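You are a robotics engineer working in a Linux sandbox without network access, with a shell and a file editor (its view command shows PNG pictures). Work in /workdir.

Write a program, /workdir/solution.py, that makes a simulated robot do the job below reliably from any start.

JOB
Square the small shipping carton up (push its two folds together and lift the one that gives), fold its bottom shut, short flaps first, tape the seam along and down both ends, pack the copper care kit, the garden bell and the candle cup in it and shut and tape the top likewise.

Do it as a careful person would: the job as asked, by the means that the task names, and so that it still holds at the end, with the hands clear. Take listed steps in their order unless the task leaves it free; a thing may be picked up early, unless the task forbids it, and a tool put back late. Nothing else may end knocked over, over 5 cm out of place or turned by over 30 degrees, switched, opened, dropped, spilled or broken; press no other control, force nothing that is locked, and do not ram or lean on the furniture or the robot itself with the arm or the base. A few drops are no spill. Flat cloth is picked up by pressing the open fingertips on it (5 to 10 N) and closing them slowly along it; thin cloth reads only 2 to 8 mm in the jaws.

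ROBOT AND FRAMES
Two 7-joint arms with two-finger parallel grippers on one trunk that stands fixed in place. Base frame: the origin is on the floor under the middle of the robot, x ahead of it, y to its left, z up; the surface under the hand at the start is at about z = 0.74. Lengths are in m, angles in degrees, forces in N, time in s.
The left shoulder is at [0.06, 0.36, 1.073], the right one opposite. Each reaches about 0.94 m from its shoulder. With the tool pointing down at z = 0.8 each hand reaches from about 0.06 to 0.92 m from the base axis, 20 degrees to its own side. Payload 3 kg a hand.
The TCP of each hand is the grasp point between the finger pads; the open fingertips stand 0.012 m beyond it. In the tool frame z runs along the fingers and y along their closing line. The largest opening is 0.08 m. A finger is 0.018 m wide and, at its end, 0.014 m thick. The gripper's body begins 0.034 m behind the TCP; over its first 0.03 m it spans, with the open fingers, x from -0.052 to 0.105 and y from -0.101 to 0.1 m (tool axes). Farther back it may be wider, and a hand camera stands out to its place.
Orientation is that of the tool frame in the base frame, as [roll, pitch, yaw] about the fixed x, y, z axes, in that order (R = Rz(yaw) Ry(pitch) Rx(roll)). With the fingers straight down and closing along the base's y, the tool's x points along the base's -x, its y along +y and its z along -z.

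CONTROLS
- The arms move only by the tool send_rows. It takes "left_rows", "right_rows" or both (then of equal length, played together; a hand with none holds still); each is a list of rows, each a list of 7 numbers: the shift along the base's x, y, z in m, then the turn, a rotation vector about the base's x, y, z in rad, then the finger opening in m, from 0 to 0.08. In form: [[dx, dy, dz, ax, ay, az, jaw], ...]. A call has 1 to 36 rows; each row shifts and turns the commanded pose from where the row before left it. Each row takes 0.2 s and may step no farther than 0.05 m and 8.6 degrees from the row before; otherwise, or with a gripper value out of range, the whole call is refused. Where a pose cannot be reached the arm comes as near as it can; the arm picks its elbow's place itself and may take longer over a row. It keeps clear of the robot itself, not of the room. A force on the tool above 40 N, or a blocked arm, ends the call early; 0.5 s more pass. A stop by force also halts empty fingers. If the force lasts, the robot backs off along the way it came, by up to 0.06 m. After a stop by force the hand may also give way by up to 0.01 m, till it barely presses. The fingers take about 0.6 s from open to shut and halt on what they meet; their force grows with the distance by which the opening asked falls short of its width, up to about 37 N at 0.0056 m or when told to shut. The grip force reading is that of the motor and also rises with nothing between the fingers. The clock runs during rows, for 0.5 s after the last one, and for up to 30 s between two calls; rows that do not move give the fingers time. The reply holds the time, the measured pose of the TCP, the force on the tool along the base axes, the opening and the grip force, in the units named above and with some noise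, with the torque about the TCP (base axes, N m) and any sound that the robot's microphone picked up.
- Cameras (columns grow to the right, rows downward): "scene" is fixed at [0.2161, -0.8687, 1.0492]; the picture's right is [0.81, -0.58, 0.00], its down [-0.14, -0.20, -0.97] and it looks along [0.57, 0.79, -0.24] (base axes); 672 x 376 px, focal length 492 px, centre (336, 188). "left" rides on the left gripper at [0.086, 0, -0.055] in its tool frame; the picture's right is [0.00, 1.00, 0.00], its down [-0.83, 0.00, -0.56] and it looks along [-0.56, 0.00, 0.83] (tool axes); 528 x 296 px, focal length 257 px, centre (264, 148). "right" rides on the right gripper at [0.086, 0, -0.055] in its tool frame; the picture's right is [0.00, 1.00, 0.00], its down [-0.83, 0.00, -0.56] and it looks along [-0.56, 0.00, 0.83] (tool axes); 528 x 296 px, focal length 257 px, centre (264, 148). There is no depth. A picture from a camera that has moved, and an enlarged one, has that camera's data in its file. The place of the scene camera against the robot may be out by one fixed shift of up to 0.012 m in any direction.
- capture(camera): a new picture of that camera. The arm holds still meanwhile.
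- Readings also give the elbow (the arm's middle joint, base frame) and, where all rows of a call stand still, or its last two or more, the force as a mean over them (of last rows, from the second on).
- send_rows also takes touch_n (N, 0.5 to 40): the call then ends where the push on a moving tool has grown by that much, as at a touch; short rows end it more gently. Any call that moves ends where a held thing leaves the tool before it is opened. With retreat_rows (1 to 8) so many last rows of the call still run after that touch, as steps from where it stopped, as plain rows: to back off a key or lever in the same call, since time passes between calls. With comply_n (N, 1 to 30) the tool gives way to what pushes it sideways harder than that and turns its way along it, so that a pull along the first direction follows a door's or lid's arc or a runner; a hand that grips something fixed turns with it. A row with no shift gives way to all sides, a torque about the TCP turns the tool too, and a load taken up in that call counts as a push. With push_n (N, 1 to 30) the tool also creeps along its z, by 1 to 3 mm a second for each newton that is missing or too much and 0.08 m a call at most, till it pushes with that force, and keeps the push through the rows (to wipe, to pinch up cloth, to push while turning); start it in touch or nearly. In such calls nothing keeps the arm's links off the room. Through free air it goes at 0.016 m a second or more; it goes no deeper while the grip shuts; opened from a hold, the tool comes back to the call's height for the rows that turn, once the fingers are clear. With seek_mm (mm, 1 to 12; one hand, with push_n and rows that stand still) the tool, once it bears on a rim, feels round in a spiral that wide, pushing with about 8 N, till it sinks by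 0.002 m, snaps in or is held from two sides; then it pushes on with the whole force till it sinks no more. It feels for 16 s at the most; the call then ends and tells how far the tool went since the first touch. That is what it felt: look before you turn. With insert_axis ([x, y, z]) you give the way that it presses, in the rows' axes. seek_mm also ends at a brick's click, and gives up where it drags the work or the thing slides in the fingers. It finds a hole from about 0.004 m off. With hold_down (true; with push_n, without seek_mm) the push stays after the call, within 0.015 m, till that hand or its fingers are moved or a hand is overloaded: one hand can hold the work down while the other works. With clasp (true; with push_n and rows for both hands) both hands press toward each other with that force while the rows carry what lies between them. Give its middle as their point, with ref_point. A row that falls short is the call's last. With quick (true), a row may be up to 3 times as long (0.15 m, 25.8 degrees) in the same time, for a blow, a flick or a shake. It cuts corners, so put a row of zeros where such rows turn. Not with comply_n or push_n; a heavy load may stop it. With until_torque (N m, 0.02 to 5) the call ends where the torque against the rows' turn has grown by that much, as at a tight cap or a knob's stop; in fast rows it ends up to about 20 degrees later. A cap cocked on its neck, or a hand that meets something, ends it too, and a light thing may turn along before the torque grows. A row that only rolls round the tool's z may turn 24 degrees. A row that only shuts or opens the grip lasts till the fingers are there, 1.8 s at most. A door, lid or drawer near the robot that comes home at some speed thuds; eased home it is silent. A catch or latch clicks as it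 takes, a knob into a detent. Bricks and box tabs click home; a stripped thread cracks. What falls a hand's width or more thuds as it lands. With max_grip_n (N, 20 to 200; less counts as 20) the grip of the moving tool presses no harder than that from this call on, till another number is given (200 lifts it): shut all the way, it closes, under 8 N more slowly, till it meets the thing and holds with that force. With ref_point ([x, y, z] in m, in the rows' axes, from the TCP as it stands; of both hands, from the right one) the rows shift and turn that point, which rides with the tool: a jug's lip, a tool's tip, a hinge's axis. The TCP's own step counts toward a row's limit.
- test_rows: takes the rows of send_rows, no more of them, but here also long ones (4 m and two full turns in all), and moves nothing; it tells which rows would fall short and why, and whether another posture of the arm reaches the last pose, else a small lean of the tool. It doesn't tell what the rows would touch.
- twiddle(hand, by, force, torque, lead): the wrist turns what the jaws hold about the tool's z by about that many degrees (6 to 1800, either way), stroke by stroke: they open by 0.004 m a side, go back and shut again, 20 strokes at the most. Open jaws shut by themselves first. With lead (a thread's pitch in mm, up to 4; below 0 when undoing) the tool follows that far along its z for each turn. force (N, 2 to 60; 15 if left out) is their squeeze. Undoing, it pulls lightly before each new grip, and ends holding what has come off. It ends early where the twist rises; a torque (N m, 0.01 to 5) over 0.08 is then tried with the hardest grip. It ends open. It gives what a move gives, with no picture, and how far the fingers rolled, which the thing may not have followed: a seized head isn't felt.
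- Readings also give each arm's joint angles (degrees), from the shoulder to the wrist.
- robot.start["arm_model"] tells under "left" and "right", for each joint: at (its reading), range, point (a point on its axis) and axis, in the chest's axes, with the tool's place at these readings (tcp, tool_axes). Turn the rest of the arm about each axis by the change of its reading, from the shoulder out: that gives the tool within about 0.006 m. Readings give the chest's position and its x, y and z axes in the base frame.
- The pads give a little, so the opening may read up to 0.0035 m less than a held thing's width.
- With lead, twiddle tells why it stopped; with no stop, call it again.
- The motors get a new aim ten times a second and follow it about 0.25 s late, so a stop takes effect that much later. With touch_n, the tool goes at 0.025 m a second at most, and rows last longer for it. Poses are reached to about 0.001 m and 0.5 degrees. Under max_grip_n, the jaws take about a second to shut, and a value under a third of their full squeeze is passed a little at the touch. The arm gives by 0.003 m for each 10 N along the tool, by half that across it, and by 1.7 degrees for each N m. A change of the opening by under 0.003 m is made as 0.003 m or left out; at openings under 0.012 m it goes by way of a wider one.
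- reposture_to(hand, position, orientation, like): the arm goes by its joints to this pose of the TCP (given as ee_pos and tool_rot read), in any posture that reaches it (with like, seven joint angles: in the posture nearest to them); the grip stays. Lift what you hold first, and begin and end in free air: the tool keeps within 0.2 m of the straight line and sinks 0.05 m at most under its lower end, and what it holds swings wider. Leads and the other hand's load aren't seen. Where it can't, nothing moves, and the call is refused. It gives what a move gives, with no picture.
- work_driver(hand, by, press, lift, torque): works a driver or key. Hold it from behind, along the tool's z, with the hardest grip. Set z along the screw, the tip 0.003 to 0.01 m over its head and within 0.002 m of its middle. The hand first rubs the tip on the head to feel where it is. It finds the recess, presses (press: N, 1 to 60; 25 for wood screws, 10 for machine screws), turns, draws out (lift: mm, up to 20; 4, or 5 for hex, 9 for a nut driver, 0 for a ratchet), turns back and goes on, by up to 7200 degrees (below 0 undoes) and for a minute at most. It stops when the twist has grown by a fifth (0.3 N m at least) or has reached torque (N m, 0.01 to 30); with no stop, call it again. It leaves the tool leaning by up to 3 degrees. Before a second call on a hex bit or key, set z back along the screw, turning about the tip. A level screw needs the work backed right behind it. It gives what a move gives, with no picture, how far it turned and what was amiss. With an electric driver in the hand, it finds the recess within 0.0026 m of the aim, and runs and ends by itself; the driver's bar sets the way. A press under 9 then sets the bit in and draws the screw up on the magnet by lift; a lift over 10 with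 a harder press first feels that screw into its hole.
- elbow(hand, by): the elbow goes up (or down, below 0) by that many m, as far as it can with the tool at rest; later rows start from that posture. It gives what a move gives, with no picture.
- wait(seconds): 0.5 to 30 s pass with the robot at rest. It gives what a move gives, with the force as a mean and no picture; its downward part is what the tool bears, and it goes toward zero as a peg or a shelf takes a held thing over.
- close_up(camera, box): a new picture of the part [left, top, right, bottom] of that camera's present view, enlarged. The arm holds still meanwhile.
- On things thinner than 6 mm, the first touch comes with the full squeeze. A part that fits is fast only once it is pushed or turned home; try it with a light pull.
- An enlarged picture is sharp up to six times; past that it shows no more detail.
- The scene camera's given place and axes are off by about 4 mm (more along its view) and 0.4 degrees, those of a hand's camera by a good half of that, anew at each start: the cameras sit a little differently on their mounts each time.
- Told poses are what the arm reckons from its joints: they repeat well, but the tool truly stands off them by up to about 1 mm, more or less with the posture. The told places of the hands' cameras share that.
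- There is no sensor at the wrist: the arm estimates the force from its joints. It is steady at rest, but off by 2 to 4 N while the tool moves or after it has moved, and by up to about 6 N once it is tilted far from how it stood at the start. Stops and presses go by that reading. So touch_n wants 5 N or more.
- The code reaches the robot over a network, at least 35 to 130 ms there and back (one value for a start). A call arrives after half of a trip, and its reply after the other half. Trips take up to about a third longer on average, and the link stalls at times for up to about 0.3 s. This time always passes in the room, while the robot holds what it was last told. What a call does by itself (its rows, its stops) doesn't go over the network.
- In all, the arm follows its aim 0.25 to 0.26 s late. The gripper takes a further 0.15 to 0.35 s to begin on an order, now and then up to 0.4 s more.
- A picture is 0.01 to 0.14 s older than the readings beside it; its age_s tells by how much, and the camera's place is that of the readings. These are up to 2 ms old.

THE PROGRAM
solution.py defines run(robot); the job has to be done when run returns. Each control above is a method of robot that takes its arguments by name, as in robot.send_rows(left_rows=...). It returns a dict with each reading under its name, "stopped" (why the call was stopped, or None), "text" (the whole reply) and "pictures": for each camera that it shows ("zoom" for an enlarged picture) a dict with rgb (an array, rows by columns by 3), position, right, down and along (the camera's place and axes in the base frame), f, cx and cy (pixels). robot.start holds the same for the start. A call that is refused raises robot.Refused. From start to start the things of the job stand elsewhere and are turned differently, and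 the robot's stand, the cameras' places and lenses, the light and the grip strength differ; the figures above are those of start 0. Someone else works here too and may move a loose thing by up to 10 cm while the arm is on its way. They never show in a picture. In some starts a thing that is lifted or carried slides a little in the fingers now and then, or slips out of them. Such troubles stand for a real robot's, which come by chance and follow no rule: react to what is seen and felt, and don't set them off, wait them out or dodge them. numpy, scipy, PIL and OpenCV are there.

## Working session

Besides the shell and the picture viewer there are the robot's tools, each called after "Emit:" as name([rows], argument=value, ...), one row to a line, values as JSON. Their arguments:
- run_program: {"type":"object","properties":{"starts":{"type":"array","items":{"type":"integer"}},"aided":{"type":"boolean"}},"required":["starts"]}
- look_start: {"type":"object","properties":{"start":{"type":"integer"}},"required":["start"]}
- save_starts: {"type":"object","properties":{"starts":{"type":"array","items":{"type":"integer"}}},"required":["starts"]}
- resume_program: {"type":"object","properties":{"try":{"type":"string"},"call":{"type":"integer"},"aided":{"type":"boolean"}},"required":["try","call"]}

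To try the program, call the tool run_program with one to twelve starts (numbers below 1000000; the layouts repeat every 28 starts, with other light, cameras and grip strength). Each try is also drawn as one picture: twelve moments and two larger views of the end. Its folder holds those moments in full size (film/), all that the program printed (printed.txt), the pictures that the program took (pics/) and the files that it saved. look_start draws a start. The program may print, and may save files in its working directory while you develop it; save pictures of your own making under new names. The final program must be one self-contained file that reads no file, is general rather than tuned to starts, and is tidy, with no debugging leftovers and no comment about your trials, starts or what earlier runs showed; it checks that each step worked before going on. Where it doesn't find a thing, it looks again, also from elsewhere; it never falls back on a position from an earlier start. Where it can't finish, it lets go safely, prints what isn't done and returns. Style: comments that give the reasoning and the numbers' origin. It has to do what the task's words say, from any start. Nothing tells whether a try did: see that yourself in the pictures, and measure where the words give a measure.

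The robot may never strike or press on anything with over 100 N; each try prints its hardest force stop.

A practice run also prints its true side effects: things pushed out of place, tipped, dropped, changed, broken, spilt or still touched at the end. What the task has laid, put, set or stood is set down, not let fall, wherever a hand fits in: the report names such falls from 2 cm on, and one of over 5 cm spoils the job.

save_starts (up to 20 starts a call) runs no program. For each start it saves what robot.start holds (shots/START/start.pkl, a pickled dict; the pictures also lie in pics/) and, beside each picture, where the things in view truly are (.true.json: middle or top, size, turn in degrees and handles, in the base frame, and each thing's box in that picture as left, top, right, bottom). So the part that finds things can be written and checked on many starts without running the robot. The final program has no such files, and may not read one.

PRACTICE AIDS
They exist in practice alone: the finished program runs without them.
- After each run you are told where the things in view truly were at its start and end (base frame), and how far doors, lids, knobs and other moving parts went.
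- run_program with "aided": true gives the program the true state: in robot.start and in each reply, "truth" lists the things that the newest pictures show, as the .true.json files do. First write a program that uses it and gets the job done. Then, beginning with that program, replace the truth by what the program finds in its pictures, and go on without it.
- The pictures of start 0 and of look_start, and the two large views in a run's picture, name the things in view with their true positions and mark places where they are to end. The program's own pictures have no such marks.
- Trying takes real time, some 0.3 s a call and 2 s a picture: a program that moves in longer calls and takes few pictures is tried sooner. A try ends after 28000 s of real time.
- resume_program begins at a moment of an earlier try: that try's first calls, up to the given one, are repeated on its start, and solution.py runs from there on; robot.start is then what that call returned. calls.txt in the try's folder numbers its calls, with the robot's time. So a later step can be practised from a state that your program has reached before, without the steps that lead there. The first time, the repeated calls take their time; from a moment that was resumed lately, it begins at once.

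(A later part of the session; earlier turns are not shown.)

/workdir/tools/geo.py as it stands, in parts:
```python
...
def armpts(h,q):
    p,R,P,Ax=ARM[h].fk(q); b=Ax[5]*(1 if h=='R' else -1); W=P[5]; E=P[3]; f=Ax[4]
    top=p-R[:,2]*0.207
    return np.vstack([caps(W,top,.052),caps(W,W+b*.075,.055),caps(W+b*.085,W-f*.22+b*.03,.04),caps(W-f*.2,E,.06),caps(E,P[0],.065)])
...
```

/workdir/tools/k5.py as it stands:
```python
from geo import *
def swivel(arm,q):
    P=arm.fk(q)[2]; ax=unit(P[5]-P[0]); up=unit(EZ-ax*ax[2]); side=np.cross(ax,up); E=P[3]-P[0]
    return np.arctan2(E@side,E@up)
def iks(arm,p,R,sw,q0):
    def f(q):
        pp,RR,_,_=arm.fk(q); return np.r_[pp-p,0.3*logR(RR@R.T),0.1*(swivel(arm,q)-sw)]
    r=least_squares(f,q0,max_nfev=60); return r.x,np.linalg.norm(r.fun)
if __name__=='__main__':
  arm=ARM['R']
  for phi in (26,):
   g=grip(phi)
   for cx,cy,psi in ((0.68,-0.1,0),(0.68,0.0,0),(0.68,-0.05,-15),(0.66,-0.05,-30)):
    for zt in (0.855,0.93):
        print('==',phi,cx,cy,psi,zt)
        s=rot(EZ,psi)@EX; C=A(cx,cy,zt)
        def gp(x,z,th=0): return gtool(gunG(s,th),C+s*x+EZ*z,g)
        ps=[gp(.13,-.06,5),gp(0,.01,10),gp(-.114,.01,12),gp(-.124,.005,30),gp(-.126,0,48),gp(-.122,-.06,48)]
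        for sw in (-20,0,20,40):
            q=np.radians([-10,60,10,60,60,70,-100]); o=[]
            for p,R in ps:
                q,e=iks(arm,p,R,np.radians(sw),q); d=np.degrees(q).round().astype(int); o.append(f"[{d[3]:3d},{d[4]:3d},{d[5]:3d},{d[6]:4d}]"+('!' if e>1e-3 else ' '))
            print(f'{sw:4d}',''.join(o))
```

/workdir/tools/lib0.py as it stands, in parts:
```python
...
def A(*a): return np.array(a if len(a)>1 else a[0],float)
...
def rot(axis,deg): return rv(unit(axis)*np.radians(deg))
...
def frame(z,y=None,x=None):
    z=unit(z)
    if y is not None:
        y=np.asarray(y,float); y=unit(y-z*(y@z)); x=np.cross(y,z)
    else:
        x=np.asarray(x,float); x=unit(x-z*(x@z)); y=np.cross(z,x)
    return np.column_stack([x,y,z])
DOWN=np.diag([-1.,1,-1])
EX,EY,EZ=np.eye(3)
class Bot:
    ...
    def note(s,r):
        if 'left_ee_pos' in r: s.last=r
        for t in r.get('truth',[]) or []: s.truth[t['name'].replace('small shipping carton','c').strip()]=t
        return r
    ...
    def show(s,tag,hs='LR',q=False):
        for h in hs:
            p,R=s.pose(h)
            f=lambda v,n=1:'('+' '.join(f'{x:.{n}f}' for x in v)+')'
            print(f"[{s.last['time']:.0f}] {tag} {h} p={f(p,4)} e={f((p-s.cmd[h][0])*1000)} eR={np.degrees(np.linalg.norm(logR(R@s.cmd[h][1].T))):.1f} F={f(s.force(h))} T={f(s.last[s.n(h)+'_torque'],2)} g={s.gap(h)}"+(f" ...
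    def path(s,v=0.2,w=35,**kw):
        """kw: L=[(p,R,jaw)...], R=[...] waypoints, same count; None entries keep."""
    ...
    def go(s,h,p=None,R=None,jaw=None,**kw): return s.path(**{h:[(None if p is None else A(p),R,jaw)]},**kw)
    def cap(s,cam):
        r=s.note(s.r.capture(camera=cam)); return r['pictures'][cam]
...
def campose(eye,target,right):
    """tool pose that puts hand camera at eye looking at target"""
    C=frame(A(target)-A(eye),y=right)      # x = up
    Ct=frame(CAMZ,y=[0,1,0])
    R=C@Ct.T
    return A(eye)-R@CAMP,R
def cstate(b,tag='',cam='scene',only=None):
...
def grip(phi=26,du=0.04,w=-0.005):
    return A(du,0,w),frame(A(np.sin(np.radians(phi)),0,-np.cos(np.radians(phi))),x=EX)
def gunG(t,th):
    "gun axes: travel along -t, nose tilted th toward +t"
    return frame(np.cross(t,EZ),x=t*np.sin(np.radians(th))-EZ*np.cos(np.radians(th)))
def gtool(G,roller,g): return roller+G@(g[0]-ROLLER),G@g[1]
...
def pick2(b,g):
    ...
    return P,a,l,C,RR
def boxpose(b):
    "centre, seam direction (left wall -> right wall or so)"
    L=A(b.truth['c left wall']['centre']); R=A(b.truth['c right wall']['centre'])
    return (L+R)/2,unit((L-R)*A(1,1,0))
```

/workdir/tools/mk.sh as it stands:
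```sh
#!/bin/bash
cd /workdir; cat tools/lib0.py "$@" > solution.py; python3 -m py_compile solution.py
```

View /workdir/v/a.png

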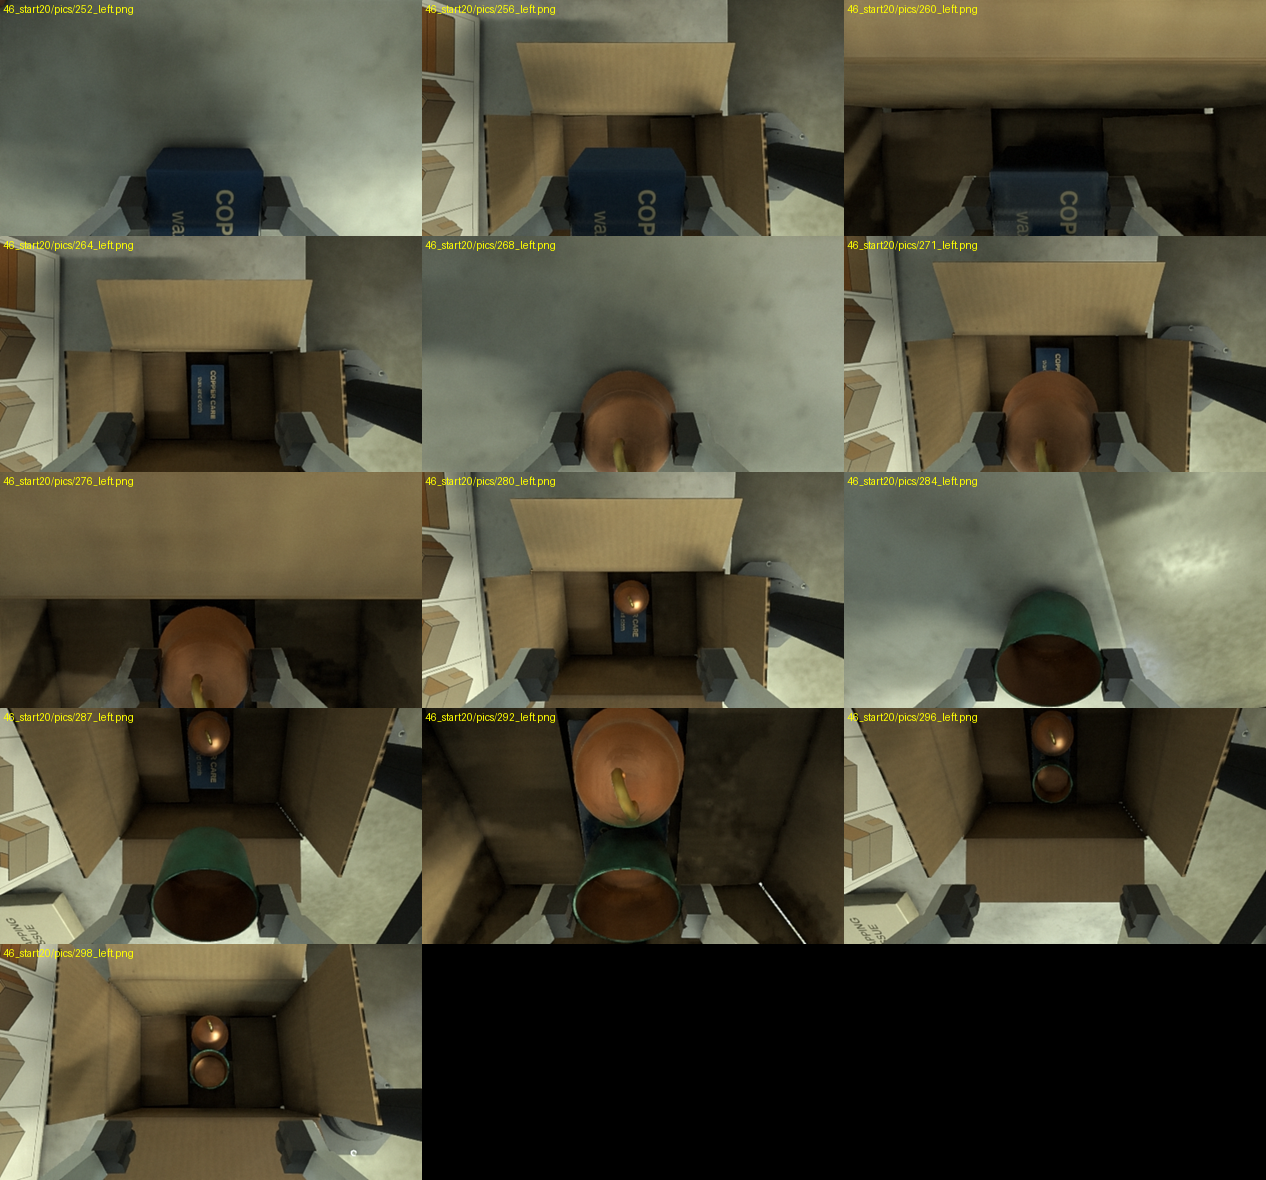

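```bash
cd /workdir; cat > tools/k9.py <<'E'
from k5 import *
arm=ARM['L']
def sdbox(P,c,h,R=np.eye(3)):
    q=np.abs((P[:,:3]-c)@R)-h
    return (np.linalg.norm(np.maximum(q,0),axis=1)+np.minimum(q.max(1),0)-P[:,3])
q=np.radians([19,64,25,73,17,29,104]); print(np.degrees(swivel(arm,q)))
def cl(q,C,psi=0):
    P=armpts('L',q); Rz=rot(EZ,psi)
    d1=sdbox(P,C+Rz@A(-0.112,0,0.093),A(0.002,0.075,0.093),Rz); R=Rz@rot(EX,-60); d2=sdbox(P,C+Rz@A(0,0.0768,0.1146)+R@A(0,0,0.0375),A(0.11,0.0018,0.0375),R)
    return round(d1.min()*1000),int(d1.argmin()//8),round(d2.min()*1000),int(d2.argmin()//8)
print(cl(q,A(0.677,-0.121,0.74)))
for psi in (0,-15,10):
 for cx,cy in ((0.68,-0.12),(0.68,-0.05)):
  print('==',psi,cx,cy)
  s=rot(EZ,psi)@EX; l=np.cross(EZ,s)
  for name,y,z,e in (('kit',-0.03,0.047,35),('kit',-0.03,0.052,30),('bell',-0.033,0.06,28)):
    R=rot(s,-e)@frame(-EZ,x=-l); p=A(cx,cy,0.74+z)+l*y
    o=[]
    for sw in (-40,-20,0,20,40):
        q,er=iks(arm,p,R,np.radians(sw),np.radians([-10,40,10,90,10,60,60])); d=np.degrees(q).round().astype(int); o.append(f"{d[6]:4d} {cl(q,A(cx,cy,0.74),psi)}"+('!' if er>1e-3 else ' '))
    print(f'{name:5s}',''.join(o))
E
cd tools; python3 k9.py; cd ..; ls runs/046_start20/pics | grep scene.png
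```

```text
-22.74158008665395
(-32, 3, -23, 3)
== 0 0.68 -0.12
kit    119 (-24, 3, -33, 3)  101 (-34, 3, -21, 3)   89 (-30, 3, -21, 3)   83 (-20, 3, -23, 3)   82 (-11, 1, -19, 3) 
kit    126 (-22, 3, -18, 3)  110 (-31, 3, -14, 3)   97 (-29, 3, -11, 3)   90 (-20, 3, -9, 3)   87 (-10, 3, -3, 3) 
bell   129 (-21, 3, -5, 3)  114 (-29, 3, -4, 3)  101 (-26, 3, 0, 3)   93 (-17, 3, 4, 3)   90 (-6, 3, 10, 3) 
== 0 0.68 -0.05
kit    115 (-31, 3, -28, 3)   92 (-41, 3, -16, 3)   79 (-31, 3, -17, 3)   73 (-21, 3, -22, 3)   72 (-10, 3, -35, 3) 
kit    123 (-27, 3, -18, 3)  102 (-38, 3, -11, 3)   87 (-32, 3, -7, 3)   79 (-20, 3, -8, 3)   77 (-9, 3, -18, 3) 
bell   126 (-25, 3, -7, 3)  107 (-35, 3, -4, 3)   91 (-28, 3, 2, 3)   83 (-16, 3, 4, 3)   80 (-4, 3, -5, 3) 
== -15 0.68 -0.12
kit    102 (-32, 3, -15, 3)   89 (-31, 3, -17, 3)   80 (-25, 3, -20, 3)   75 (-18, 3, -28, 3)   73 (-9, 3, -38, 3) 
kit    108 (-29, 3, -2, 3)   96 (-30, 3, -4, 3)   86 (-25, 3, -5, 3)   80 (-16, 3, -13, 3)   77 (-7, 3, -19, 3) 
bell   110 (-25, 3, 11, 3)   99 (-26, 3, 8, 3)   89 (-21, 3, 7, 3)   82 (-12, 3, -1, 3)   79 (-2, 3, -3, 3) 
== -15 0.68 -0.05
kit     98 (-36, 3, -14, 3)   82 (-34, 3, -14, 3)   71 (-25, 3, -19, 3)   65 (-16, 3, -38, 3)   63 (-7, 3, -50, 3) 
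kit    105 (-33, 3, -3, 3)   89 (-33, 3, -3, 3)   77 (-24, 3, -4, 3)   70 (-14, 3, -24, 3)   67 (-4, 3, -32, 3) 
bell   108 (-29, 3, 8, 3)   93 (-29, 3, 7, 3)   80 (-20, 3, 7, 3)   72 (-9, 3, -13, 3)   69 (2, 3, -17, 3) 
== 10 0.68 -0.12
kit    135 (-32, 2, -51, 3)  111 (-25, 3, -34, 3)   96 (-28, 3, -23, 3)   90 (-19, 3, -24, 3)   89 (-15, 1, -22, 3) 
kit    141 (-22, 2, -34, 3)  122 (-20, 3, -25, 3)  106 (-26, 3, -17, 3)   98 (-20, 3, -13, 3)   95 (-9, 3, -7, 3) 
bell   143 (-17, 2, -19, 3)  126 (-19, 3, -16, 3)  110 (-25, 3, -8, 3)  102 (-17, 3, -1, 3)   98 (-6, 3, 6, 3) 
== 10 0.68 -0.05
kit    131 (-29, 2, -48, 3)  100 (-38, 3, -21, 3)   85 (-34, 3, -17, 3)   79 (-22, 3, -22, 3)   78 (-11, 3, -20, 3) 
kit    139 (-23, 2, -33, 3)  114 (-32, 3, -22, 3)   95 (-34, 3, -11, 3)   87 (-22, 3, -10, 3)   84 (-11, 3, -6, 3) 
bell   141 (-20, 2, -20, 3)  119 (-29, 3, -16, 3)  100 (-31, 3, -4, 3)   90 (-19, 3, 1, 3)   87 (-6, 3, 7, 3) 
237_scene.png
238_scene.png
239_scene.png
243_scene.png
245_scene.png
247_scene.png
258_scene.png
261_scene.png
274_scene.png
277_scene.png
290_scene.png
293_scene.png
299_scene.png
```

View /workdir/runs/046_start20/pics/261_scene.png

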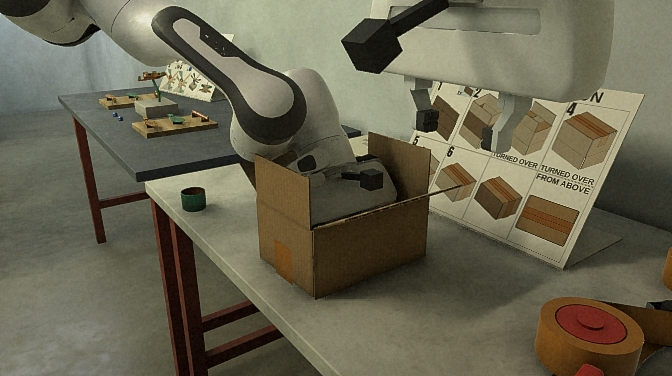

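```bash
cd /workdir; cat > ex/e33.py <<'E'
def longp(C,s,hz,h,i,u,lean=45):
    l=np.cross(EZ,s); sg=1 if h=='L' else -1
    R=rot(s,-sg*lean)@frame(-EZ,x=sg*l)
    p=A(C[0],C[1],hz+u)+l*sg*(0.075-i)
    return p-R@A(0.009,0,0.012),R,0.06
def bp(b):
    C,s=boxpose(b); return C,s
def yaw(b,C,n,hz,C1,d,R0):
    off=n*0.0768+EZ*(hz+0.062-C[2])
    b.go('R',C+off+EZ*0.05,R0,0.05); b.go('R',C+off,v=0.08); b.go('R',jaw=0); b.show('pinch','R',True)
    b.path(R=[(C+(C1-C)*t+rot(EZ,t*d)@off,rot(EZ,t*d)@R0) for t in np.arange(1,7)/6],v=0.1,w=25); b.show('turned','R',True); b.go('R',jaw=0.04); b.go('R',b.cmd['R'][0]+EZ*0.06); cstate(b,'yawed')
def run(robot):
    b=Bot(robot); b.scene=b.cap('scene'); cstate(b,'0',cam='scene',only='top')
    C=A(0.677,-0.121,0.797); s=EX; hz=0.853
    def both(seq,**k): return b.path(**{h:[longp(C,s,hz,h,*x) for x in seq] for h in 'LR'},**k)
    b.go('L',A(0.65,0.1,1.08),DOWN)
    both([(-0.1,0.12,45),(-0.1,0.03,50),(-0.085,0.005,60)]); b.show('pre',q=True); cstate(b,'pre',only='top')
    for x in ((-0.05,0.012,60),(-0.03,0.03,60),(-0.005,0.05,50),(0.025,0.04,45),(0.042,0.026,45)):
        both([x],v=0.08); b.show(x); cstate(b,x,only='k top')
    both([(0.01,0.05),(-0.03,0.06),(-0.05,0.13)],v=0.1); cstate(b,'rel',only='top')
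    b.path(L=[(A(0.62,0.25,1.05),DOWN)],R=[(A(0.65,-0.25,1.05),DOWN)])
    yaw(b,C,-EY,hz,A(0.68,-0.12,C[2]),90,DOWN)
    C,l=boxpose(b); l*=np.sign(l[1]); s=np.cross(l,EZ); print(C,l); zs=hz-0.0036
    def pose(h,d,u,jaw=0.08):
        sg=1 if h=='L' else -1
        return A(C[0],C[1],zs+u+0.012)+l*sg*(0.11-d+jaw/2)-s*0.012,frame(-EZ,x=-s),jaw
    def both2(seq,**k): return b.path(**{h:[pose(h,*x) for x in seq] for h in 'LR'},**k)
    b.go('R',A(0.68,-0.3,1.03),DOWN)
    both2([(-0.035,0.12),(-0.035,0.055)]); b.show('pre',q=True)
    both2([(0,0.055),(0.03,0.04),(0.03,0.0),(0.03,-0.02),(0.025,-0.036)],v=0.06); b.show('deep'); cstate(b,'deep',only='top')
    both2([(0.018,-0.036,0.055),(0.012,-0.036,0.043)],v=0.03); b.show('sq'); cstate(b,'sq',only='top'); b.cap('left')
    both2([(0.025,-0.036,0.07),(0.03,0.0),(0.03,0.12)],v=0.08); cstate(b,'rel')
    C,s=boxpose(b); s*=np.sign(s[1]); n=np.cross(s,EZ); yw=np.degrees(np.arctan2(s[1],s[0]))
    b.path(L=[(A(0.62,0.25,1.05),)],R=[(A(0.7,-0.22,1.03),)])
    yaw(b,C,n,hz,A(0.68,-0.10,C[2]),-yw,rot(EZ,yw)@DOWN)
    C,s=boxpose(b); s*=np.sign(s[0]); print(C,s); l=np.cross(EZ,s)
    both([(-0.06,0.12),(-0.04,0.05)]); both([(-0.005,0.05),(0.025,0.04),(0.045,0.02),(0.05,0.003),(0.05,0.0)],v=0.05); b.show('long'); cstate(b,'long',only='top')
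    b.note(robot.wait(seconds=10))
    both([(0.045,0.025),(0.01,0.05),(-0.03,0.09)],v=0.06); cstate(b,'rel',only='top')
    C,s=boxpose(b); s*=np.sign(s[0]); print(C,s); l=np.cross(EZ,s)
    RS=rot(l,-30)@frame(-EZ,y=l)
    def ps(x,u,jaw=0.08): return A(C[0],C[1],hz+u)+s*x-RS@A(0.009,0,0.012),RS,jaw
    b.path(R=[(A(0.65,-0.45,1.05),DOWN)],L=[ps(-0.08,0.1)]); b.show('preS','L',True)
    b.path(L=[ps(-0.08,u,j) for u,j in ((0.03,0.08),(0.01,0.07),(0.002,0.06),(-0.008,0.06))],v=0.05); b.show('S','L'); cstate(b,'S')
E
tools/mk.sh ex/e33.py
```

```text
(no output)
```

Emit:
resume_program(try="046_start20", call=250, aided=true)

```text
start 20: the program crashed; ended at 416 s after 25 calls; force stops 0; side effects: none; picture: runs/047_start20/film.png
truly, at the start (base frame, m): small shipping carton middle [0.69, -0.075, 0.742], turned -90.0 degrees; copper care kit middle [0.715, 0.345, 0.756], turned 86.0 degrees; small shipping carton inside top [0.64, -0.075, 0.818], turned -90.0 degrees; garden bell middle [0.826, 0.197, 0.765], turned -48.0 degrees; candle cup middle [0.55, 0.226, 0.759], turned -122.0 degrees; small shipping carton back bottom flap middle [0.596, -0.225, 0.751], turned to 0.0 degrees (shut 90.0, open 0.0); small shipping carton right bottom flap middle [0.6, -0.26, 0.744], turned to -0.0 degrees (shut 90.0, open 0.0); small shipping carton front bottom flap middle [0.596, -0.075, 0.742], turned to 0.0 degrees (shut 90.0, open 0.0); small shipping carton back wall middle [0.69, -0.225, 0.751], turned to 178.0 degrees (shut 90.0, open 0.0); small shipping carton left bottom flap middle [0.6, -0.04, 0.748], turned to 0.0 degrees (shut 90.0, open 0.0); small shipping carton right wall middle [0.69, -0.26, 0.744], turned to 2.0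 degrees (shut 90.0, open 0.0); small shipping carton left wall middle [0.69, -0.04, 0.748], turned to 2.0 degrees (shut 90.0, open 0.0); small shipping carton back top flap middle [0.784, -0.225, 0.751], turned to 0.0 degrees (shut 90.0, open 0.0); small shipping carton right top flap middle [0.78, -0.26, 0.744], turned to -0.0 degrees (shut 90.0, open 0.0); small shipping carton front top flap middle [0.784, -0.075, 0.742], turned to 0.0 degrees (shut 90.0, open 0.0); small shipping carton left top flap middle [0.78, -0.04, 0.748], turned to 0.0 degrees (shut 90.0, open 0.0)
truly, at the end (base frame, m): small shipping carton middle [0.603, -0.121, 0.797], turned 90.0 degrees; copper care kit middle [0.686, -0.119, 0.76], turned 180.0 degrees; small shipping carton inside top [0.68, -0.122, 0.748], turned 90.0 degrees; garden bell middle [0.714, -0.12, 0.801], turned 22.0 degrees; candle cup middle [0.657, -0.119, 0.795], turned -3.0 degrees; small shipping carton back top flap middle [0.757, -0.116, 0.891], turned to 0.1 degrees (shut 90.0, open 0.0); small shipping carton right top flap middle [0.68, -0.007, 0.887], turned to 0.0 degrees (shut 90.0, open 0.0); small shipping carton left top flap middle [0.679, -0.231, 0.887], turned to -1.1 degrees (shut 90.0, open 0.0); small shipping carton front top flap middle [0.608, -0.122, 0.891], turned to 7.8 degrees (shut 90.0, open 0.0); small shipping carton back wall middle [0.757, -0.116, 0.797], turned to 92.6 degrees (shut 90.0, open 0.0); small shipping carton right wall middle [0.681, -0.007, 0.797], turned to 87.4 degrees (shut 90.0, open 0.0); small shipping carton left wall middle [0.679, -0.231, 0.797], turned to 87.4 degrees (shut 90.0, open 0.0); small shipping carton back bottom flap middle [0.718, -0.116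, 0.742], turned to 90.0 degrees (shut 90.0, open 0.0); small shipping carton right bottom flap middle [0.682, -0.045, 0.748], turned to 93.7 degrees (shut 90.0, open 0.0); small shipping carton left bottom flap middle [0.678, -0.192, 0.746], turned to 90.2 degrees (shut 90.0, open 0.0); small shipping carton front bottom flap middle [0.641, -0.122, 0.742], turned to 90.3 degrees (shut 90.0, open 0.0)
truly, parts that move: small shipping carton back bottom flap turns from 90 (shut) to 0 (open) degrees: 0 at the start, 0 to 90 on the way, 90 at the end; small shipping carton right bottom flap turns from 90 (shut) to 0 (open) degrees: -0 at the start, -0 to 93.7 on the way, 93.7 at the end; small shipping carton front bottom flap turns from 90 (shut) to 0 (open) degrees: 0 at the start, 0 to 90.3 on the way, 90.3 at the end; small shipping carton back wall turns from 90 (shut) to 0 (open) degrees: 178 at the start, 92.6 to 178 on the way, 92.6 at the end; small shipping carton left bottom flap turns from 90 (shut) to 0 (open) degrees: 0 at the start, 0 to 90.2 on the way, 90.2 at the end; small shipping carton right wall turns from 90 (shut) to 0 (open) degrees: 2 at the start, 2 to 87.4 on the way, 87.4 at the end; small shipping carton left wall turns from 90 (shut) to 0 (open) degrees: 2 at the start, 2 to 87.4 on the way, 87.4 at the end; small shipping carton back top flap turns from 90 (shut) to 0 (open) degrees: 0 at the start, -121.2 to 59.2 on the way, 0.1 at the end
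8786) e=(0.2 1.0 -0.2) eR=0.4 F=(1.5 -0.5 0.2) T=(0.02 -0.07 -0.21) g=0.0599
  <(-0.05, 0.012, 60)> c=[0.673, -0.044, 0.797] yaw=0.0 tilt=90 btf=-51.8 
[395] (-0.03, 0.03, 60) L p=(0.6771 -0.0090 0.8972) e=(0.1 1.1 0.4) eR=0.3 F=(0.6 4.9 -1.4) T=(-0.20 0.23 0.08) g=0.0596
[395] (-0.03, 0.03, 60) R p=(0.6769 -0.2321 0.8964) e=(-0.1 -0.2 -0.4) eR=0.3 F=(0.9 -2.8 -0.7) T=(0.26 0.01 -0.17) g=0.0601
  <(-0.03, 0.03, 60)> c=[0.673, -0.043, 0.798] yaw=0.0 tilt=90 btf=-22.4 
[397] (-0.005, 0.05, 50) L p=(0.6773 -0.0365 0.9185) e=(0.3 1.1 0.9) eR=0.3 F=(0.1 6.3 0.1) T=(-0.58 0.25 0.07) g=0.0598
[397] (-0.005, 0.05, 50) R p=(0.6769 -0.2040 0.9179) e=(-0.1 0.4 0.3) eR=0.3 F=(2.0 -1.1 1.5) T=(-0.24 0.02 -0.25) g=0.0599
  <(-0.005, 0.05, 50)> c=[0.674, -0.042, 0.797] yaw=0.0 tilt=90 btf=8.0 
[398] (0.025, 0.04, 45) L p=(0.6767 -0.0675 0.9083) e=(-0.3 1.4 0.5) eR=0.2 F=(-1.4 6.4 -1.1) T=(-0.57 0.00 0.09) g=0.0598
[398] (0.025, 0.04, 45) R p=(0.6773 -0.1726 0.9080) e=(0.3 0.5 0.2) eR=0.3 F=(0.0 -2.4 3.5) T=(0.08 0.09 -0.25) g=0.0599
  <(0.025, 0.04, 45)> c=[0.673, -0.042, 0.797] yaw=0.0 tilt=90 btf=37.9 
[399] (0.042, 0.026, 45) L p=(0.6771 -0.0831 0.8954) e=(0.1 2.8 1.6) eR=0.1 F=(0.2 9.4 2.4) T=(-0.45 0.25 0.12) g=0.0598
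[399] (0.042, 0.026, 45) R p=(0.6777 -0.1575 0.8948) e=(0.7 -1.4 1.0) eR=0.2 F=(0.0 -3.2 4.5) T=(-0.37 -0.02 -0.24) g=0.0601
  <(0.042, 0.026, 45)> c=[0.674, -0.043, 0.797] yaw=0.0 tilt=90 btf=59.2 
  <rel> c=[0.673, -0.042, 0.797] yaw=0.0 tilt=90 btf=7.8 ftf=7.9 ltf=-1.1 rtf=0.0 
[409] pinch R p=(0.6773 -0.1964 0.9153) e=(0.3 1.4 0.3) eR=0.2 F=(0.3 0.8 0.4) T=(-0.12 0.00 -0.25) g=0.0032 q=(-7 28 24 106 -15 48 25)
[414] turned R p=(0.7570 -0.1187 0.9154) e=(0.2 1.3 0.4) eR=0.4 F=(-0.1 -1.3 0.2) T=(-0.03 -0.12 -0.27) g=0.0032 q=(-6 50 36 76 -30 64 -56)
  <yawed> c=[0.603, -0.121, 0.797] yaw=90.0 tilt=90 btf=0.1 bw=92.6 ftf=7.8 ltf=-1.1 lw=87.4 rtf=0.0 
Traceback (most recent call last):
  File "solution.py", line 185, in run
    C,l=boxpose(b); l*=np.sign(l[1]); s=np.cross(l,EZ); print(C,l); zs=hz-0.0036
        ~~~~~~~^^^
  File "solution.py", line 161, in boxpose
    L=A(b.truth['c left wall']['centre']); R=A(b.truth['c right wall']['centre'])
                                               ~~~~~~~^^^^^^^^^^^^^^^^
KeyError: 'c right wall'
```

```bash
cd /workdir; python3 - <<'E'
s=open('ex/e33.py').read()
s=s.replace("def bp(b):\n    C,s=boxpose(b); return C,s\n","""def boxpose(b):
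    c=b.truth['c']; s=rot(EZ,c['yaw'])@EX; n=np.cross(s,EZ); th=np.radians(b.truth.get('c left wall',{}).get('now',87.4))
    C=A(c['centre'])+n*0.0768*np.sin(th)+s*0.0768*np.cos(th)
    return C,s
""")
s=s.replace("""    for x in ((-0.05,0.012,60),(-0.03,0.03,60),(-0.005,0.05,50),(0.025,0.04,45),(0.042,0.026,45)):
        both([x],v=0.08); b.show(x); cstate(b,x,only='k top')
""","""    both(((-0.05,0.012,60),(-0.03,0.03,60),(-0.005,0.05,50),(0.025,0.04,45),(0.04,0.028,45)),v=0.08)
""")
s+='''    g=grip(); p0,R0=pick2(b,g)
    zt=hz+0.0035
    def gp(x,z,th=0): return gtool(gunG(s,th),A(C[0],C[1],zt+z)+s*x,g)
    b.path(R=[(A(0.7,-0.4,1.1),)])
    p,R=gp(0.14,0.03); b.path(R=[(p-l*0.15,R),(p,)],w=30); b.show('over','R',True)
    b.path(R=[gp(0.14,-0.055)],v=0.08); b.show('by','R',True)
    b.path(R=[gp(0.116,-0.055)],v=0.02); b.show('wall'); cstate(b,'wall',only='top')
    for x,z in ((0.116,-0.005),(0.112,0.005),(0.10,0.008),(0.02,0.008)):
        b.path(R=[gp(x,z)],v=0.03); b.show((x,z),'R',True)
    RL=rot(s,-40)@frame(-EZ,x=l)
    def lp(u): return A(C[0],C[1],zt+u)+s*0.02+l*0.06-RL@A(0.009,0,0.012),RL,0.06
    b.go('L',b.cmd['L'][0]+EZ*0.05-EX*0.03); b.go('L',b.cmd['L'][0]+EY*0.1); b.go('L',R=DOWN); b.path(L=[lp(0.03)]); b.path(L=[lp(-0.011)],v=0.04); b.show('hold','L',True)
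    b.path(R=[gp(-0.045,0.007)],v=0.03)
    r=b.note(robot.elbow(hand='right',by=0.3)); b.show('elbow','R',True)
    b.path(R=[gp(-0.10,0.008,10),gp(-0.1136,0.008,14)],v=0.03,w=20); 
    for p in ((-0.12,0.006,24),(-0.122,0.003,37),(-0.123,0.001,50),(-0.123,-0.002,62),(-0.120,-0.008,64),(-0.117,-0.015,64),(-0.115,-0.022,64),(-0.114,-0.03,64),(-0.113,-0.038,64),(-0.112,-0.046,64)):
        b.path(R=[gp(*p)],v=0.02,w=15); b.show(p,'R',True)
    b.path(R=[gp(-0.13,-0.046,55),gp(-0.16,-0.04,40),gp(-0.17,0.07,20)],v=0.06); b.show('cut','R',True)
    b.go('L',b.cmd['L'][0]+EZ*0.06+EY*0.05); b.go('L',*campose(A(0.68,0.05,1.06),A(0.68,-0.1,0.85),-EX)); cstate(b,'end',cam='left'); b.cap('scene')
'''
open('ex/e33.py','w').write(s)
E
tools/mk.sh ex/e33.py
```

```text
(no output)
```

Emit:
resume_program(try="046_start20", call=250, aided=true)

```text
start 20: the program ran to its end; ended at 556 s after 86 calls; force stops 4, the hardest at 55 N; side effects: ship gun is still touched; picture: runs/048_start20/film.png
truly, at the start (base frame, m): small shipping carton middle [0.69, -0.075, 0.742], turned -90.0 degrees; copper care kit middle [0.715, 0.345, 0.756], turned 86.0 degrees; small shipping carton inside top [0.64, -0.075, 0.818], turned -90.0 degrees; garden bell middle [0.826, 0.197, 0.765], turned -48.0 degrees; candle cup middle [0.55, 0.226, 0.759], turned -122.0 degrees; small shipping carton back bottom flap middle [0.596, -0.225, 0.751], turned to 0.0 degrees (shut 90.0, open 0.0); small shipping carton right bottom flap middle [0.6, -0.26, 0.744], turned to -0.0 degrees (shut 90.0, open 0.0); small shipping carton front bottom flap middle [0.596, -0.075, 0.742], turned to 0.0 degrees (shut 90.0, open 0.0); small shipping carton back wall middle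 [0.69, -0.225, 0.751], turned to 178.0 degrees (shut 90.0, open 0.0); small shipping carton left bottom flap middle [0.6, -0.04, 0.748], turned to 0.0 degrees (shut 90.0, open 0.0); small shipping carton right wall middle [0.69, -0.26, 0.744], turned to 2.0 degrees (shut 90.0, open 0.0); small shipping carton left wall middle [0.69, -0.04, 0.748], turned to 2.0 degrees (shut 90.0, open 0.0); small shipping carton back top flap middle [0.784, -0.225, 0.751], turned to 0.0 degrees (shut 90.0, open 0.0); small shipping carton right top flap middle [0.78, -0.26, 0.744], turned to -0.0 degrees (shut 90.0, open 0.0); small shipping carton front top flap middle [0.784, -0.075, 0.742], turned to 0.0 degrees (shut 90.0, open 0.0); small shipping carton left top flap middle [0.78, -0.04, 0.748], turned to 0.0 degrees (shut 90.0, open 0.0)
truly, at the end (base frame, m): small shipping carton middle [0.577, -0.017, 0.797], turned -3.0 degrees; red tape gun middle [0.52, -0.099, 1.059], turned -13.0 degrees; small shipping carton right top flap middle [0.688, -0.1, 0.887], turned to -1.4 degrees (shut 90.0, open 0.0); small shipping carton front top flap middle [0.574, -0.055, 0.849], turned to 96.0 degrees (shut 90.0, open 0.0); small shipping carton right wall middle [0.687, -0.1, 0.797], turned to 87.6 degrees (shut 90.0, open 0.0); small shipping carton back top flap middle [0.576, -0.133, 0.847], turned to 99.7 degrees (shut 90.0, open 0.0); small shipping carton left top flap middle [0.455, -0.087, 0.886], turned to -12.4 degrees (shut 90.0, open 0.0); small shipping carton right bottom flap middle [0.649, -0.099, 0.748], turned to 93.3 degrees (shut 90.0, open 0.0); small shipping carton back wall middle [0.574, -0.17, 0.797], turned to 92.4 degrees (shut 90.0, open 0.0);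 small shipping carton back bottom flap middle [0.576, -0.132, 0.742], turned to 90.0 degrees (shut 90.0, open 0.0); small shipping carton left wall middle [0.464, -0.087, 0.797], turned to 87.6 degrees (shut 90.0, open 0.0); carton leaflet middle [1.029, -0.15, 0.873], turned -90.0 degrees
truly, parts that move: small shipping carton back bottom flap turns from 90 (shut) to 0 (open) degrees: 0 at the start, 0 to 90 on the way, 90 at the end; small shipping carton right bottom flap turns from 90 (shut) to 0 (open) degrees: -0 at the start, -0 to 93.7 on the way, 93.3 at the end; small shipping carton front bottom flap turns from 90 (shut) to 0 (open) degrees: 0 at the start, 0 to 90.3 on the way, 90 at the end; small shipping carton back wall turns from 90 (shut) to 0 (open) degrees: 178 at the start, 92.4 to 178 on the way, 92.4 at the end; small shipping carton left bottom flap turns from 90 (shut) to 0 (open) degrees: 0 at the start, 0 to 91 on the way, 90.1 at the end; small shipping carton right wall turns from 90 (shut) to 0 (open) degrees: 2 at the start, 2 to 87.6 on the way, 87.6 at the end; small shipping carton left wall turns from 90 (shut) to 0 (open) degrees: 2 at the start, 2 to 87.6 on the way, 87.6 at the end; small shipping carton back top flap turns from 90 (shut) to 0 (open) degrees: 0 at the start, -61.5 to 99.7 on the way, 99.7 at the end
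05] (0.02, 0.008) R p=(0.7405 -0.0879 1.0618) e=(1.6 3.8 0.5) eR=2.5 F=(8.7 2.0 -3.3) T=(-0.02 -0.93 -0.21) g=0.0254 q=(-41 57 72 95 14 42 -90)
[514] hold L p=(0.7076 -0.0380 0.8705) e=(1.1 -2.1 10.0) eR=1.4 F=(-2.4 -2.5 21.3) T=(-0.22 0.78 0.35) g=0.0599 q=(32 47 -7 84 63 47 -106)
[519] elbow R p=(0.6768 -0.0886 1.0614) e=(2.9 3.1 1.1) eR=3.0 F=(11.2 2.2 -1.9) T=(0.05 -1.00 -0.31) g=0.0284 q=(-6 20 20 106 70 60 -120)
   NOTE heard: snap
[527] (-0.12, 0.006, 24) R p=(0.5164 -0.0881 1.0589) e=(0.4 3.6 3.4) eR=3.2 F=(4.4 1.9 6.0) T=(-0.27 -1.23 -0.20) g=0.0407 q=(-4 -8 23 142 96 54 -158)
   NOTE heard: rip, rip
[530] (-0.122, 0.003, 37) R p=(0.4714 -0.0877 1.0369) e=(-0.5 4.0 0.7) eR=1.2 F=(2.7 2.8 0.7) T=(0.06 -0.13 -0.16) g=0.0232 q=(-2 -14 24 151 108 54 -176)
[533] (-0.123, 0.001, 50) R p=(0.4335 -0.0882 1.0091) e=(-0.1 3.5 0.3) eR=1.3 F=(3.0 2.6 0.8) T=(-0.10 -0.21 -0.07) g=0.0229 q=(-1 -16 25 159 122 58 -199)
[536] (-0.123, -0.002, 62) R p=(0.4043 -0.0879 0.9762) e=(-0.6 3.8 0.7) eR=1.6 F=(3.8 2.5 1.0) T=(-0.02 -0.50 0.08) g=0.0227 q=(-37 -28 67 167 139 77 -210)
[537] (-0.12, -0.008, 64) R p=(0.4034 -0.0875 0.9661) e=(-0.4 4.2 2.2) eR=2.5 F=(4.0 3.2 6.6) T=(-0.06 -0.94 -0.16) g=0.0229 q=(-45 -33 77 168 145 84 -210)
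   NOTE heard: rip
[538] (-0.117, -0.015, 64) R p=(0.4068 -0.0874 0.9599) e=(-0.0 4.3 3.0) eR=2.6 F=(3.2 2.9 8.2) T=(-0.19 -0.86 -0.21) g=0.0234 q=(-48 -34 81 168 146 85 -210)
[539] (-0.115, -0.022, 64) R p=(0.4092 -0.0869 0.9532) e=(0.4 4.8 3.3) eR=2.7 F=(4.3 3.2 10.2) T=(0.20 -0.99 -0.27) g=0.0241 q=(-52 -35 84 167 147 87 -210)
[540] (-0.114, -0.03, 64) R p=(0.4099 -0.0869 0.9453) e=(0.1 4.8 3.4) eR=2.8 F=(3.2 3.2 11.6) T=(0.02 -1.11 -0.05) g=0.025 q=(-55 -36 88 167 148 89 -210)
   NOTE heard: rip
[542] (-0.113, -0.038, 64) R p=(0.4108 -0.0875 0.9371) e=(-0.0 4.2 3.2) eR=2.7 F=(2.6 3.0 12.8) T=(-0.09 -1.03 -0.09) g=0.0259 q=(-58 -37 92 167 149 90 -210)
[543] (-0.112, -0.046, 64) R p=(0.4110 -0.0869 0.9292) e=(-0.8 4.8 3.3) eR=2.8 F=(1.6 2.0 12.3) T=(-0.13 -0.98 0.01) g=0.0268 q=(-60 -39 95 166 151 92 -210)
   NOTE heard: snap
[547] cut R p=(0.4781 -0.0883 1.1214) e=(-1.5 3.4 -1.1) eR=1.3 F=(1.2 2.4 -3.9) T=(0.01 0.22 -0.33) g=0.022 q=(-48 -42 57 146 104 86 -138)
   NOTE left hand out of reach, approached as far as the arm can: row 23 (row 23: joint 2, 7 at its end (1 is at the shoulder); short by 0.001 m and 5.0 degrees)
  <end> c=[0.577, -0.017, 0.797] yaw=-3.0 tilt=90 btf=99.7 bw=92.4 ftf=96.0 ltf=-12.4 lw=87.6 rbf=93.3 rtf=-1.4 rw=87.6
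```

```bash
cd /workdir; head -52 runs/048_start20/printed.txt | cut -c1-200
```

```text
  <0> c=[0.673, -0.044, 0.797] yaw=0.0 tilt=90 btf=-61.5 ftf=-60.7 ltf=-1.2 rtf=0.0 
[393] pre L p=(0.6772 0.0455 0.8728) e=(0.2 0.6 1.0) eR=0.3 F=(0.0 3.1 2.4) T=(0.00 0.38 0.30) g=0.0598 q=(-5 42 26 101 66 45 -129)
[393] pre R p=(0.6770 -0.2861 0.8723) e=(-0.0 0.8 0.5) eR=0.4 F=(1.8 1.0 1.4) T=(-0.21 -0.05 -0.27) g=0.0599 q=(-45 46 44 107 37 54 -125)
  <pre> c=[0.673, -0.044, 0.797] yaw=0.0 tilt=90 btf=-61.5 ftf=-60.7 ltf=-1.2 rtf=0.0 
  <rel> c=[0.674, -0.043, 0.797] yaw=0.0 tilt=90 btf=7.3 ftf=7.1 ltf=-1.2 rtf=0.0 
[406] pinch R p=(0.6770 -0.1968 0.9151) e=(0.0 1.0 0.1) eR=0.4 F=(-0.6 -0.4 2.6) T=(-0.33 -0.02 -0.26) g=0.0032 q=(-7 28 24 106 -15 49 25)
[410] turned R p=(0.7568 -0.1185 0.9150) e=(-0.0 1.5 0.0) eR=0.4 F=(0.3 -0.8 -1.5) T=(0.01 -0.02 -0.23) g=0.0032 q=(-6 50 36 76 -30 64 -56)
  <yawed> c=[0.603, -0.121, 0.797] yaw=90.0 tilt=90 bbf=90.0 btf=0.0 bw=92.6 fbf=90.3 ftf=7.1 lbf=91.0 ltf=-1.2 lw=87.4 rbf=93.7 rtf=0.0 rw=87.4 
[ 0.6797 -0.1175  0.797 ] [0. 1. 0.]
[418] pre L p=(0.6679 0.0685 0.9168) e=(0.2 1.0 0.4) eR=0.3 F=(0.6 2.5 2.3) T=(-0.18 0.12 0.08) g=0.0797 q=(25 32 0 97 -0 52 26)
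[418] pre R p=(0.6683 -0.3002 0.9161) e=(0.6 2.3 -0.3) eR=0.2 F=(-0.7 0.5 0.3) T=(-0.14 -0.03 -0.17) g=0.0799 q=(-19 24 26 113 -15 46 16)
STOPPED stopped in row 5 (left hand): the force on the tool passed its limit at 55 N (the readings
[420] deep L p=(0.6749 0.0495 0.9194) e=(0.0 0.0 0.0) eR=0.0 F=(-1.4 7.7 4.2) T=(-0.45 0.06 0.00) g=0.0785
[420] deep R p=(0.6694 -0.2811 0.9169) e=(0.0 0.0 0.0) eR=0.0 F=(-1.5 -7.4 4.1) T=(0.28 -0.09 -0.12) g=0.0788
  <deep> c=[0.608, -0.115, 0.797] yaw=88.0 tilt=90 btf=0.0 ftf=7.1 ltf=2.3 rtf=2.6 
STOPPED stopped in row 7 (left hand): the force on the tool passed its limit at 46 N (the readings
[422] sq L p=(0.6772 0.0423 0.9090) e=(0.0 0.0 0.0) eR=0.0 F=(1.0 5.3 5.5) T=(-0.24 0.23 0.05) g=0.054
[422] sq R p=(0.6711 -0.2746 0.9032) e=(0.0 0.0 0.0) eR=0.0 F=(-1.7 -4.9 4.3) T=(0.46 0.11 0.03) g=0.0545
  <sq> c=[0.61, -0.114, 0.797] yaw=88.0 tilt=90 btf=0.0 ftf=7.1 ltf=2.2 rtf=2.6 
STOPPED stopped in row 3 (left hand): the force on the tool passed its limit at 43 N (the readings
  <rel> c=[0.613, -0.11, 0.797] yaw=88.0 tilt=90 btf=0.0 bw=92.6 fbf=90.3 ftf=7.1 lbf=90.2 ltf=2.3 lw=87.4 rbf=93.6 rtf=2.6 rw=87.4 
[431] pinch R p=(0.7664 -0.1073 0.9137) e=(-0.1 4.6 -1.3) eR=1.0 F=(0.8 0.8 0.2) T=(-0.16 0.00 -0.26) g=0.0032 q=(-4 52 36 72 -31 65 -54)
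[436] turned R p=(0.6794 -0.1727 0.9137) e=(-0.6 4.1 -1.3) eR=1.0 F=(0.6 0.6 0.7) T=(-0.23 0.12 -0.09) g=0.0032 q=(-5 30 24 104 -17 50 28)
  <yawed> c=[0.683, -0.02, 0.797] yaw=0.0 tilt=90 bbf=90.0 btf=1.0 bw=92.6 fbf=90.2 ftf=7.0 lbf=90.2 ltf=1.3 lw=87.4 rbf=93.6 rtf=1.3 rw=87.4 
[ 0.6865 -0.0967  0.797 ] [1. 0. 0.]
[445] long L p=(0.6855 -0.0738 0.8702) e=(-1.0 -4.2 2.4) eR=1.0 F=(0.2 8.8 4.7) T=(-0.56 0.29 0.16) g=0.0599
[445] long R p=(0.6864 -0.1203 0.8695) e=(-0.1 3.5 1.7) eR=0.8 F=(1.0 -2.5 6.1) T=(-0.20 0.21 -0.13) g=0.0603
  <long> c=[0.683, -0.02, 0.797] yaw=0.0 tilt=90 btf=90.2 ftf=90.0 ltf=-0.1 rtf=-0.1 
  <rel> c=[0.683, -0.02, 0.797] yaw=0.0 tilt=90 btf=41.5 ftf=41.3 ltf=-0.1 rtf=-0.1 
[ 0.6865 -0.0967  0.797 ] [1. 0. 0.]
[463] preS L p=(0.6069 -0.1004 0.9686) e=(-1.4 -3.7 0.7) eR=0.9 F=(-0.3 1.7 3.4) T=(0.01 0.32 -0.12) g=0.0799 q=(92 43 -56 104 22 30 34)
STOPPED stopped in row 10 (left hand): the force on the tool passed its limit at 52 N (the reading
[465] S L p=(0.6092 -0.1026 0.9016) e=(0.0 0.0 0.0) eR=0.0 F=(-0.5 1.4 3.9) T=(-0.04 0.04 0.05) g=0.0599
  <S> c=[0.684, -0.02, 0.797] yaw=0.0 tilt=90 btf=52.7 bw=92.6 fbf=90.1 ftf=59.1 lbf=90.1 ltf=-0.9 lw=87.4 rbf=93.6 rtf=-0.1 rw=87.4 
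[478] pre R p=(0.6755 -0.5264 0.8644) e=(-1.0 5.0 0.4) eR=1.1 F=(1.0 0.7 -0.8) T=(-0.23 0.00 -0.11) g=0.0502 q=(-71 46 51 118 -59 17 -170)
[481] at R p=(0.6751 -0.5272 0.7650) e=(-1.4 4.2 1.0) eR=1.0 F=(-0.1 -1.1 4.4) T=(-0.15 0.32 -0.19) g=0.0502
[483] shut R p=(0.6752 -0.5268 0.7645) e=(-1.3 4.6 0.5) eR=1.0 F=(0.4 0.7 3.2) T=(-0.38 0.28 -0.23) g=0.022
 gun shut H [ 0.3  0.7 -2.8] C [93.4 17.   1.6] 9.0 2 gap 0.022 25.0
 gun up H [ 0.8  0.8 -3.6] C [94.  16.9  1.1] 10.0 3 gap 0.022 24.8
[493] over R p=(0.8581 -0.0869 1.0825) e=(-0.8 4.8 -0.8) eR=1.2 F=(2.7 2.0 -4.2) T=(0.08 0.13 -0.30) g=0.022 q=(-10 72 60 36 8 70 -83)
[495] by R p=(0.8588 -0.0876 0.9979) e=(-0.1 4.1 -0.4) eR=1.1 F=(1.9 1.2 -2.1) T=(-0.14 0.18 -0.05) g=0.022 q=(-13 76 59 43 8 64 -89)
   NOTE heard: rip
[497] wall L p=(0.6092 -0.1016 0.9011) e=(0.0 1.0 -0.5) eR=0.3 F=(-1.3 0.8 4.5) T=(-0.08 0.19 -0.12) g=0.0599
[497] wall R p=(0.8362 -0.0879 0.9979) e=(1.3 3.8 -0.4) eR=1.9 F=(5.8 0.6 -3.1) T=(0.04 -0.59 -0.10) g=0.0221
  <wall> c=[0.682, -0.021, 0.797] yaw=0.0 tilt=90 btf=53.8 ftf=59.0 ltf=-0.1 rtf=-0.1 
[500] (0.116, -0.005) R p=(0.8355 -0.0877 1.0481) e=(0.6 4.0 -0.2) eR=1.7 F=(5.2 2.1 -3.3) T=(-0.24 -0.29 -0.23) g=0.0221 q=(-22 69 64 60 8 58 -87)
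[501] (0.112, 0.005) R p=(0.8321 -0.0876 1.0592) e=(1.2 4.1 0.9) eR=1.9 F=(5.6 2.1 -4.0) T=(0.02 -0.57 -0.20) g=0.0221 q=(-23 67 64 61 8 57 -87)
[502] (0.1, 0.008) R p=(0.8202 -0.0879 1.0619) e=(1.3 3.8 0.6) eR=2.1 F=(7.0 3.0 -2.5) T=(-0.14 -0.70 -0.13) g=0.0225 q=(-26 65 65 67 9 55 -87)
[505] (0.02, 0.008) R p=(0.7405 -0.0879 1.0618) e=(1.6 3.8 0.5) eR=2.5 F=(8.7 2.0 -3.3) T=(-0.02 -0.93 -0.21) g=0.0254 q=(-41 57 72 95 14 42 -90)
[514] hold L p=(0.7076 -0.0380 0.8705) e=(1.1 -2.1 10.0) eR=1.4 F=(-2.4 -2.5 21.3) T=(-0.22 0.78 0.35) g=0.0599 q=(32 47 -7 84 63 47 -106)
[519] elbow R p=(0.6768 -0.0886 1.0614) e=(2.9 3.1 1.1) eR=3.0 F=(11.2 2.2 -1.9) T=(0.05 -1.00 -0.31) g=0.0284 q=(-6 20 20 106 70 60 -120)
   NOTE heard: snap
```

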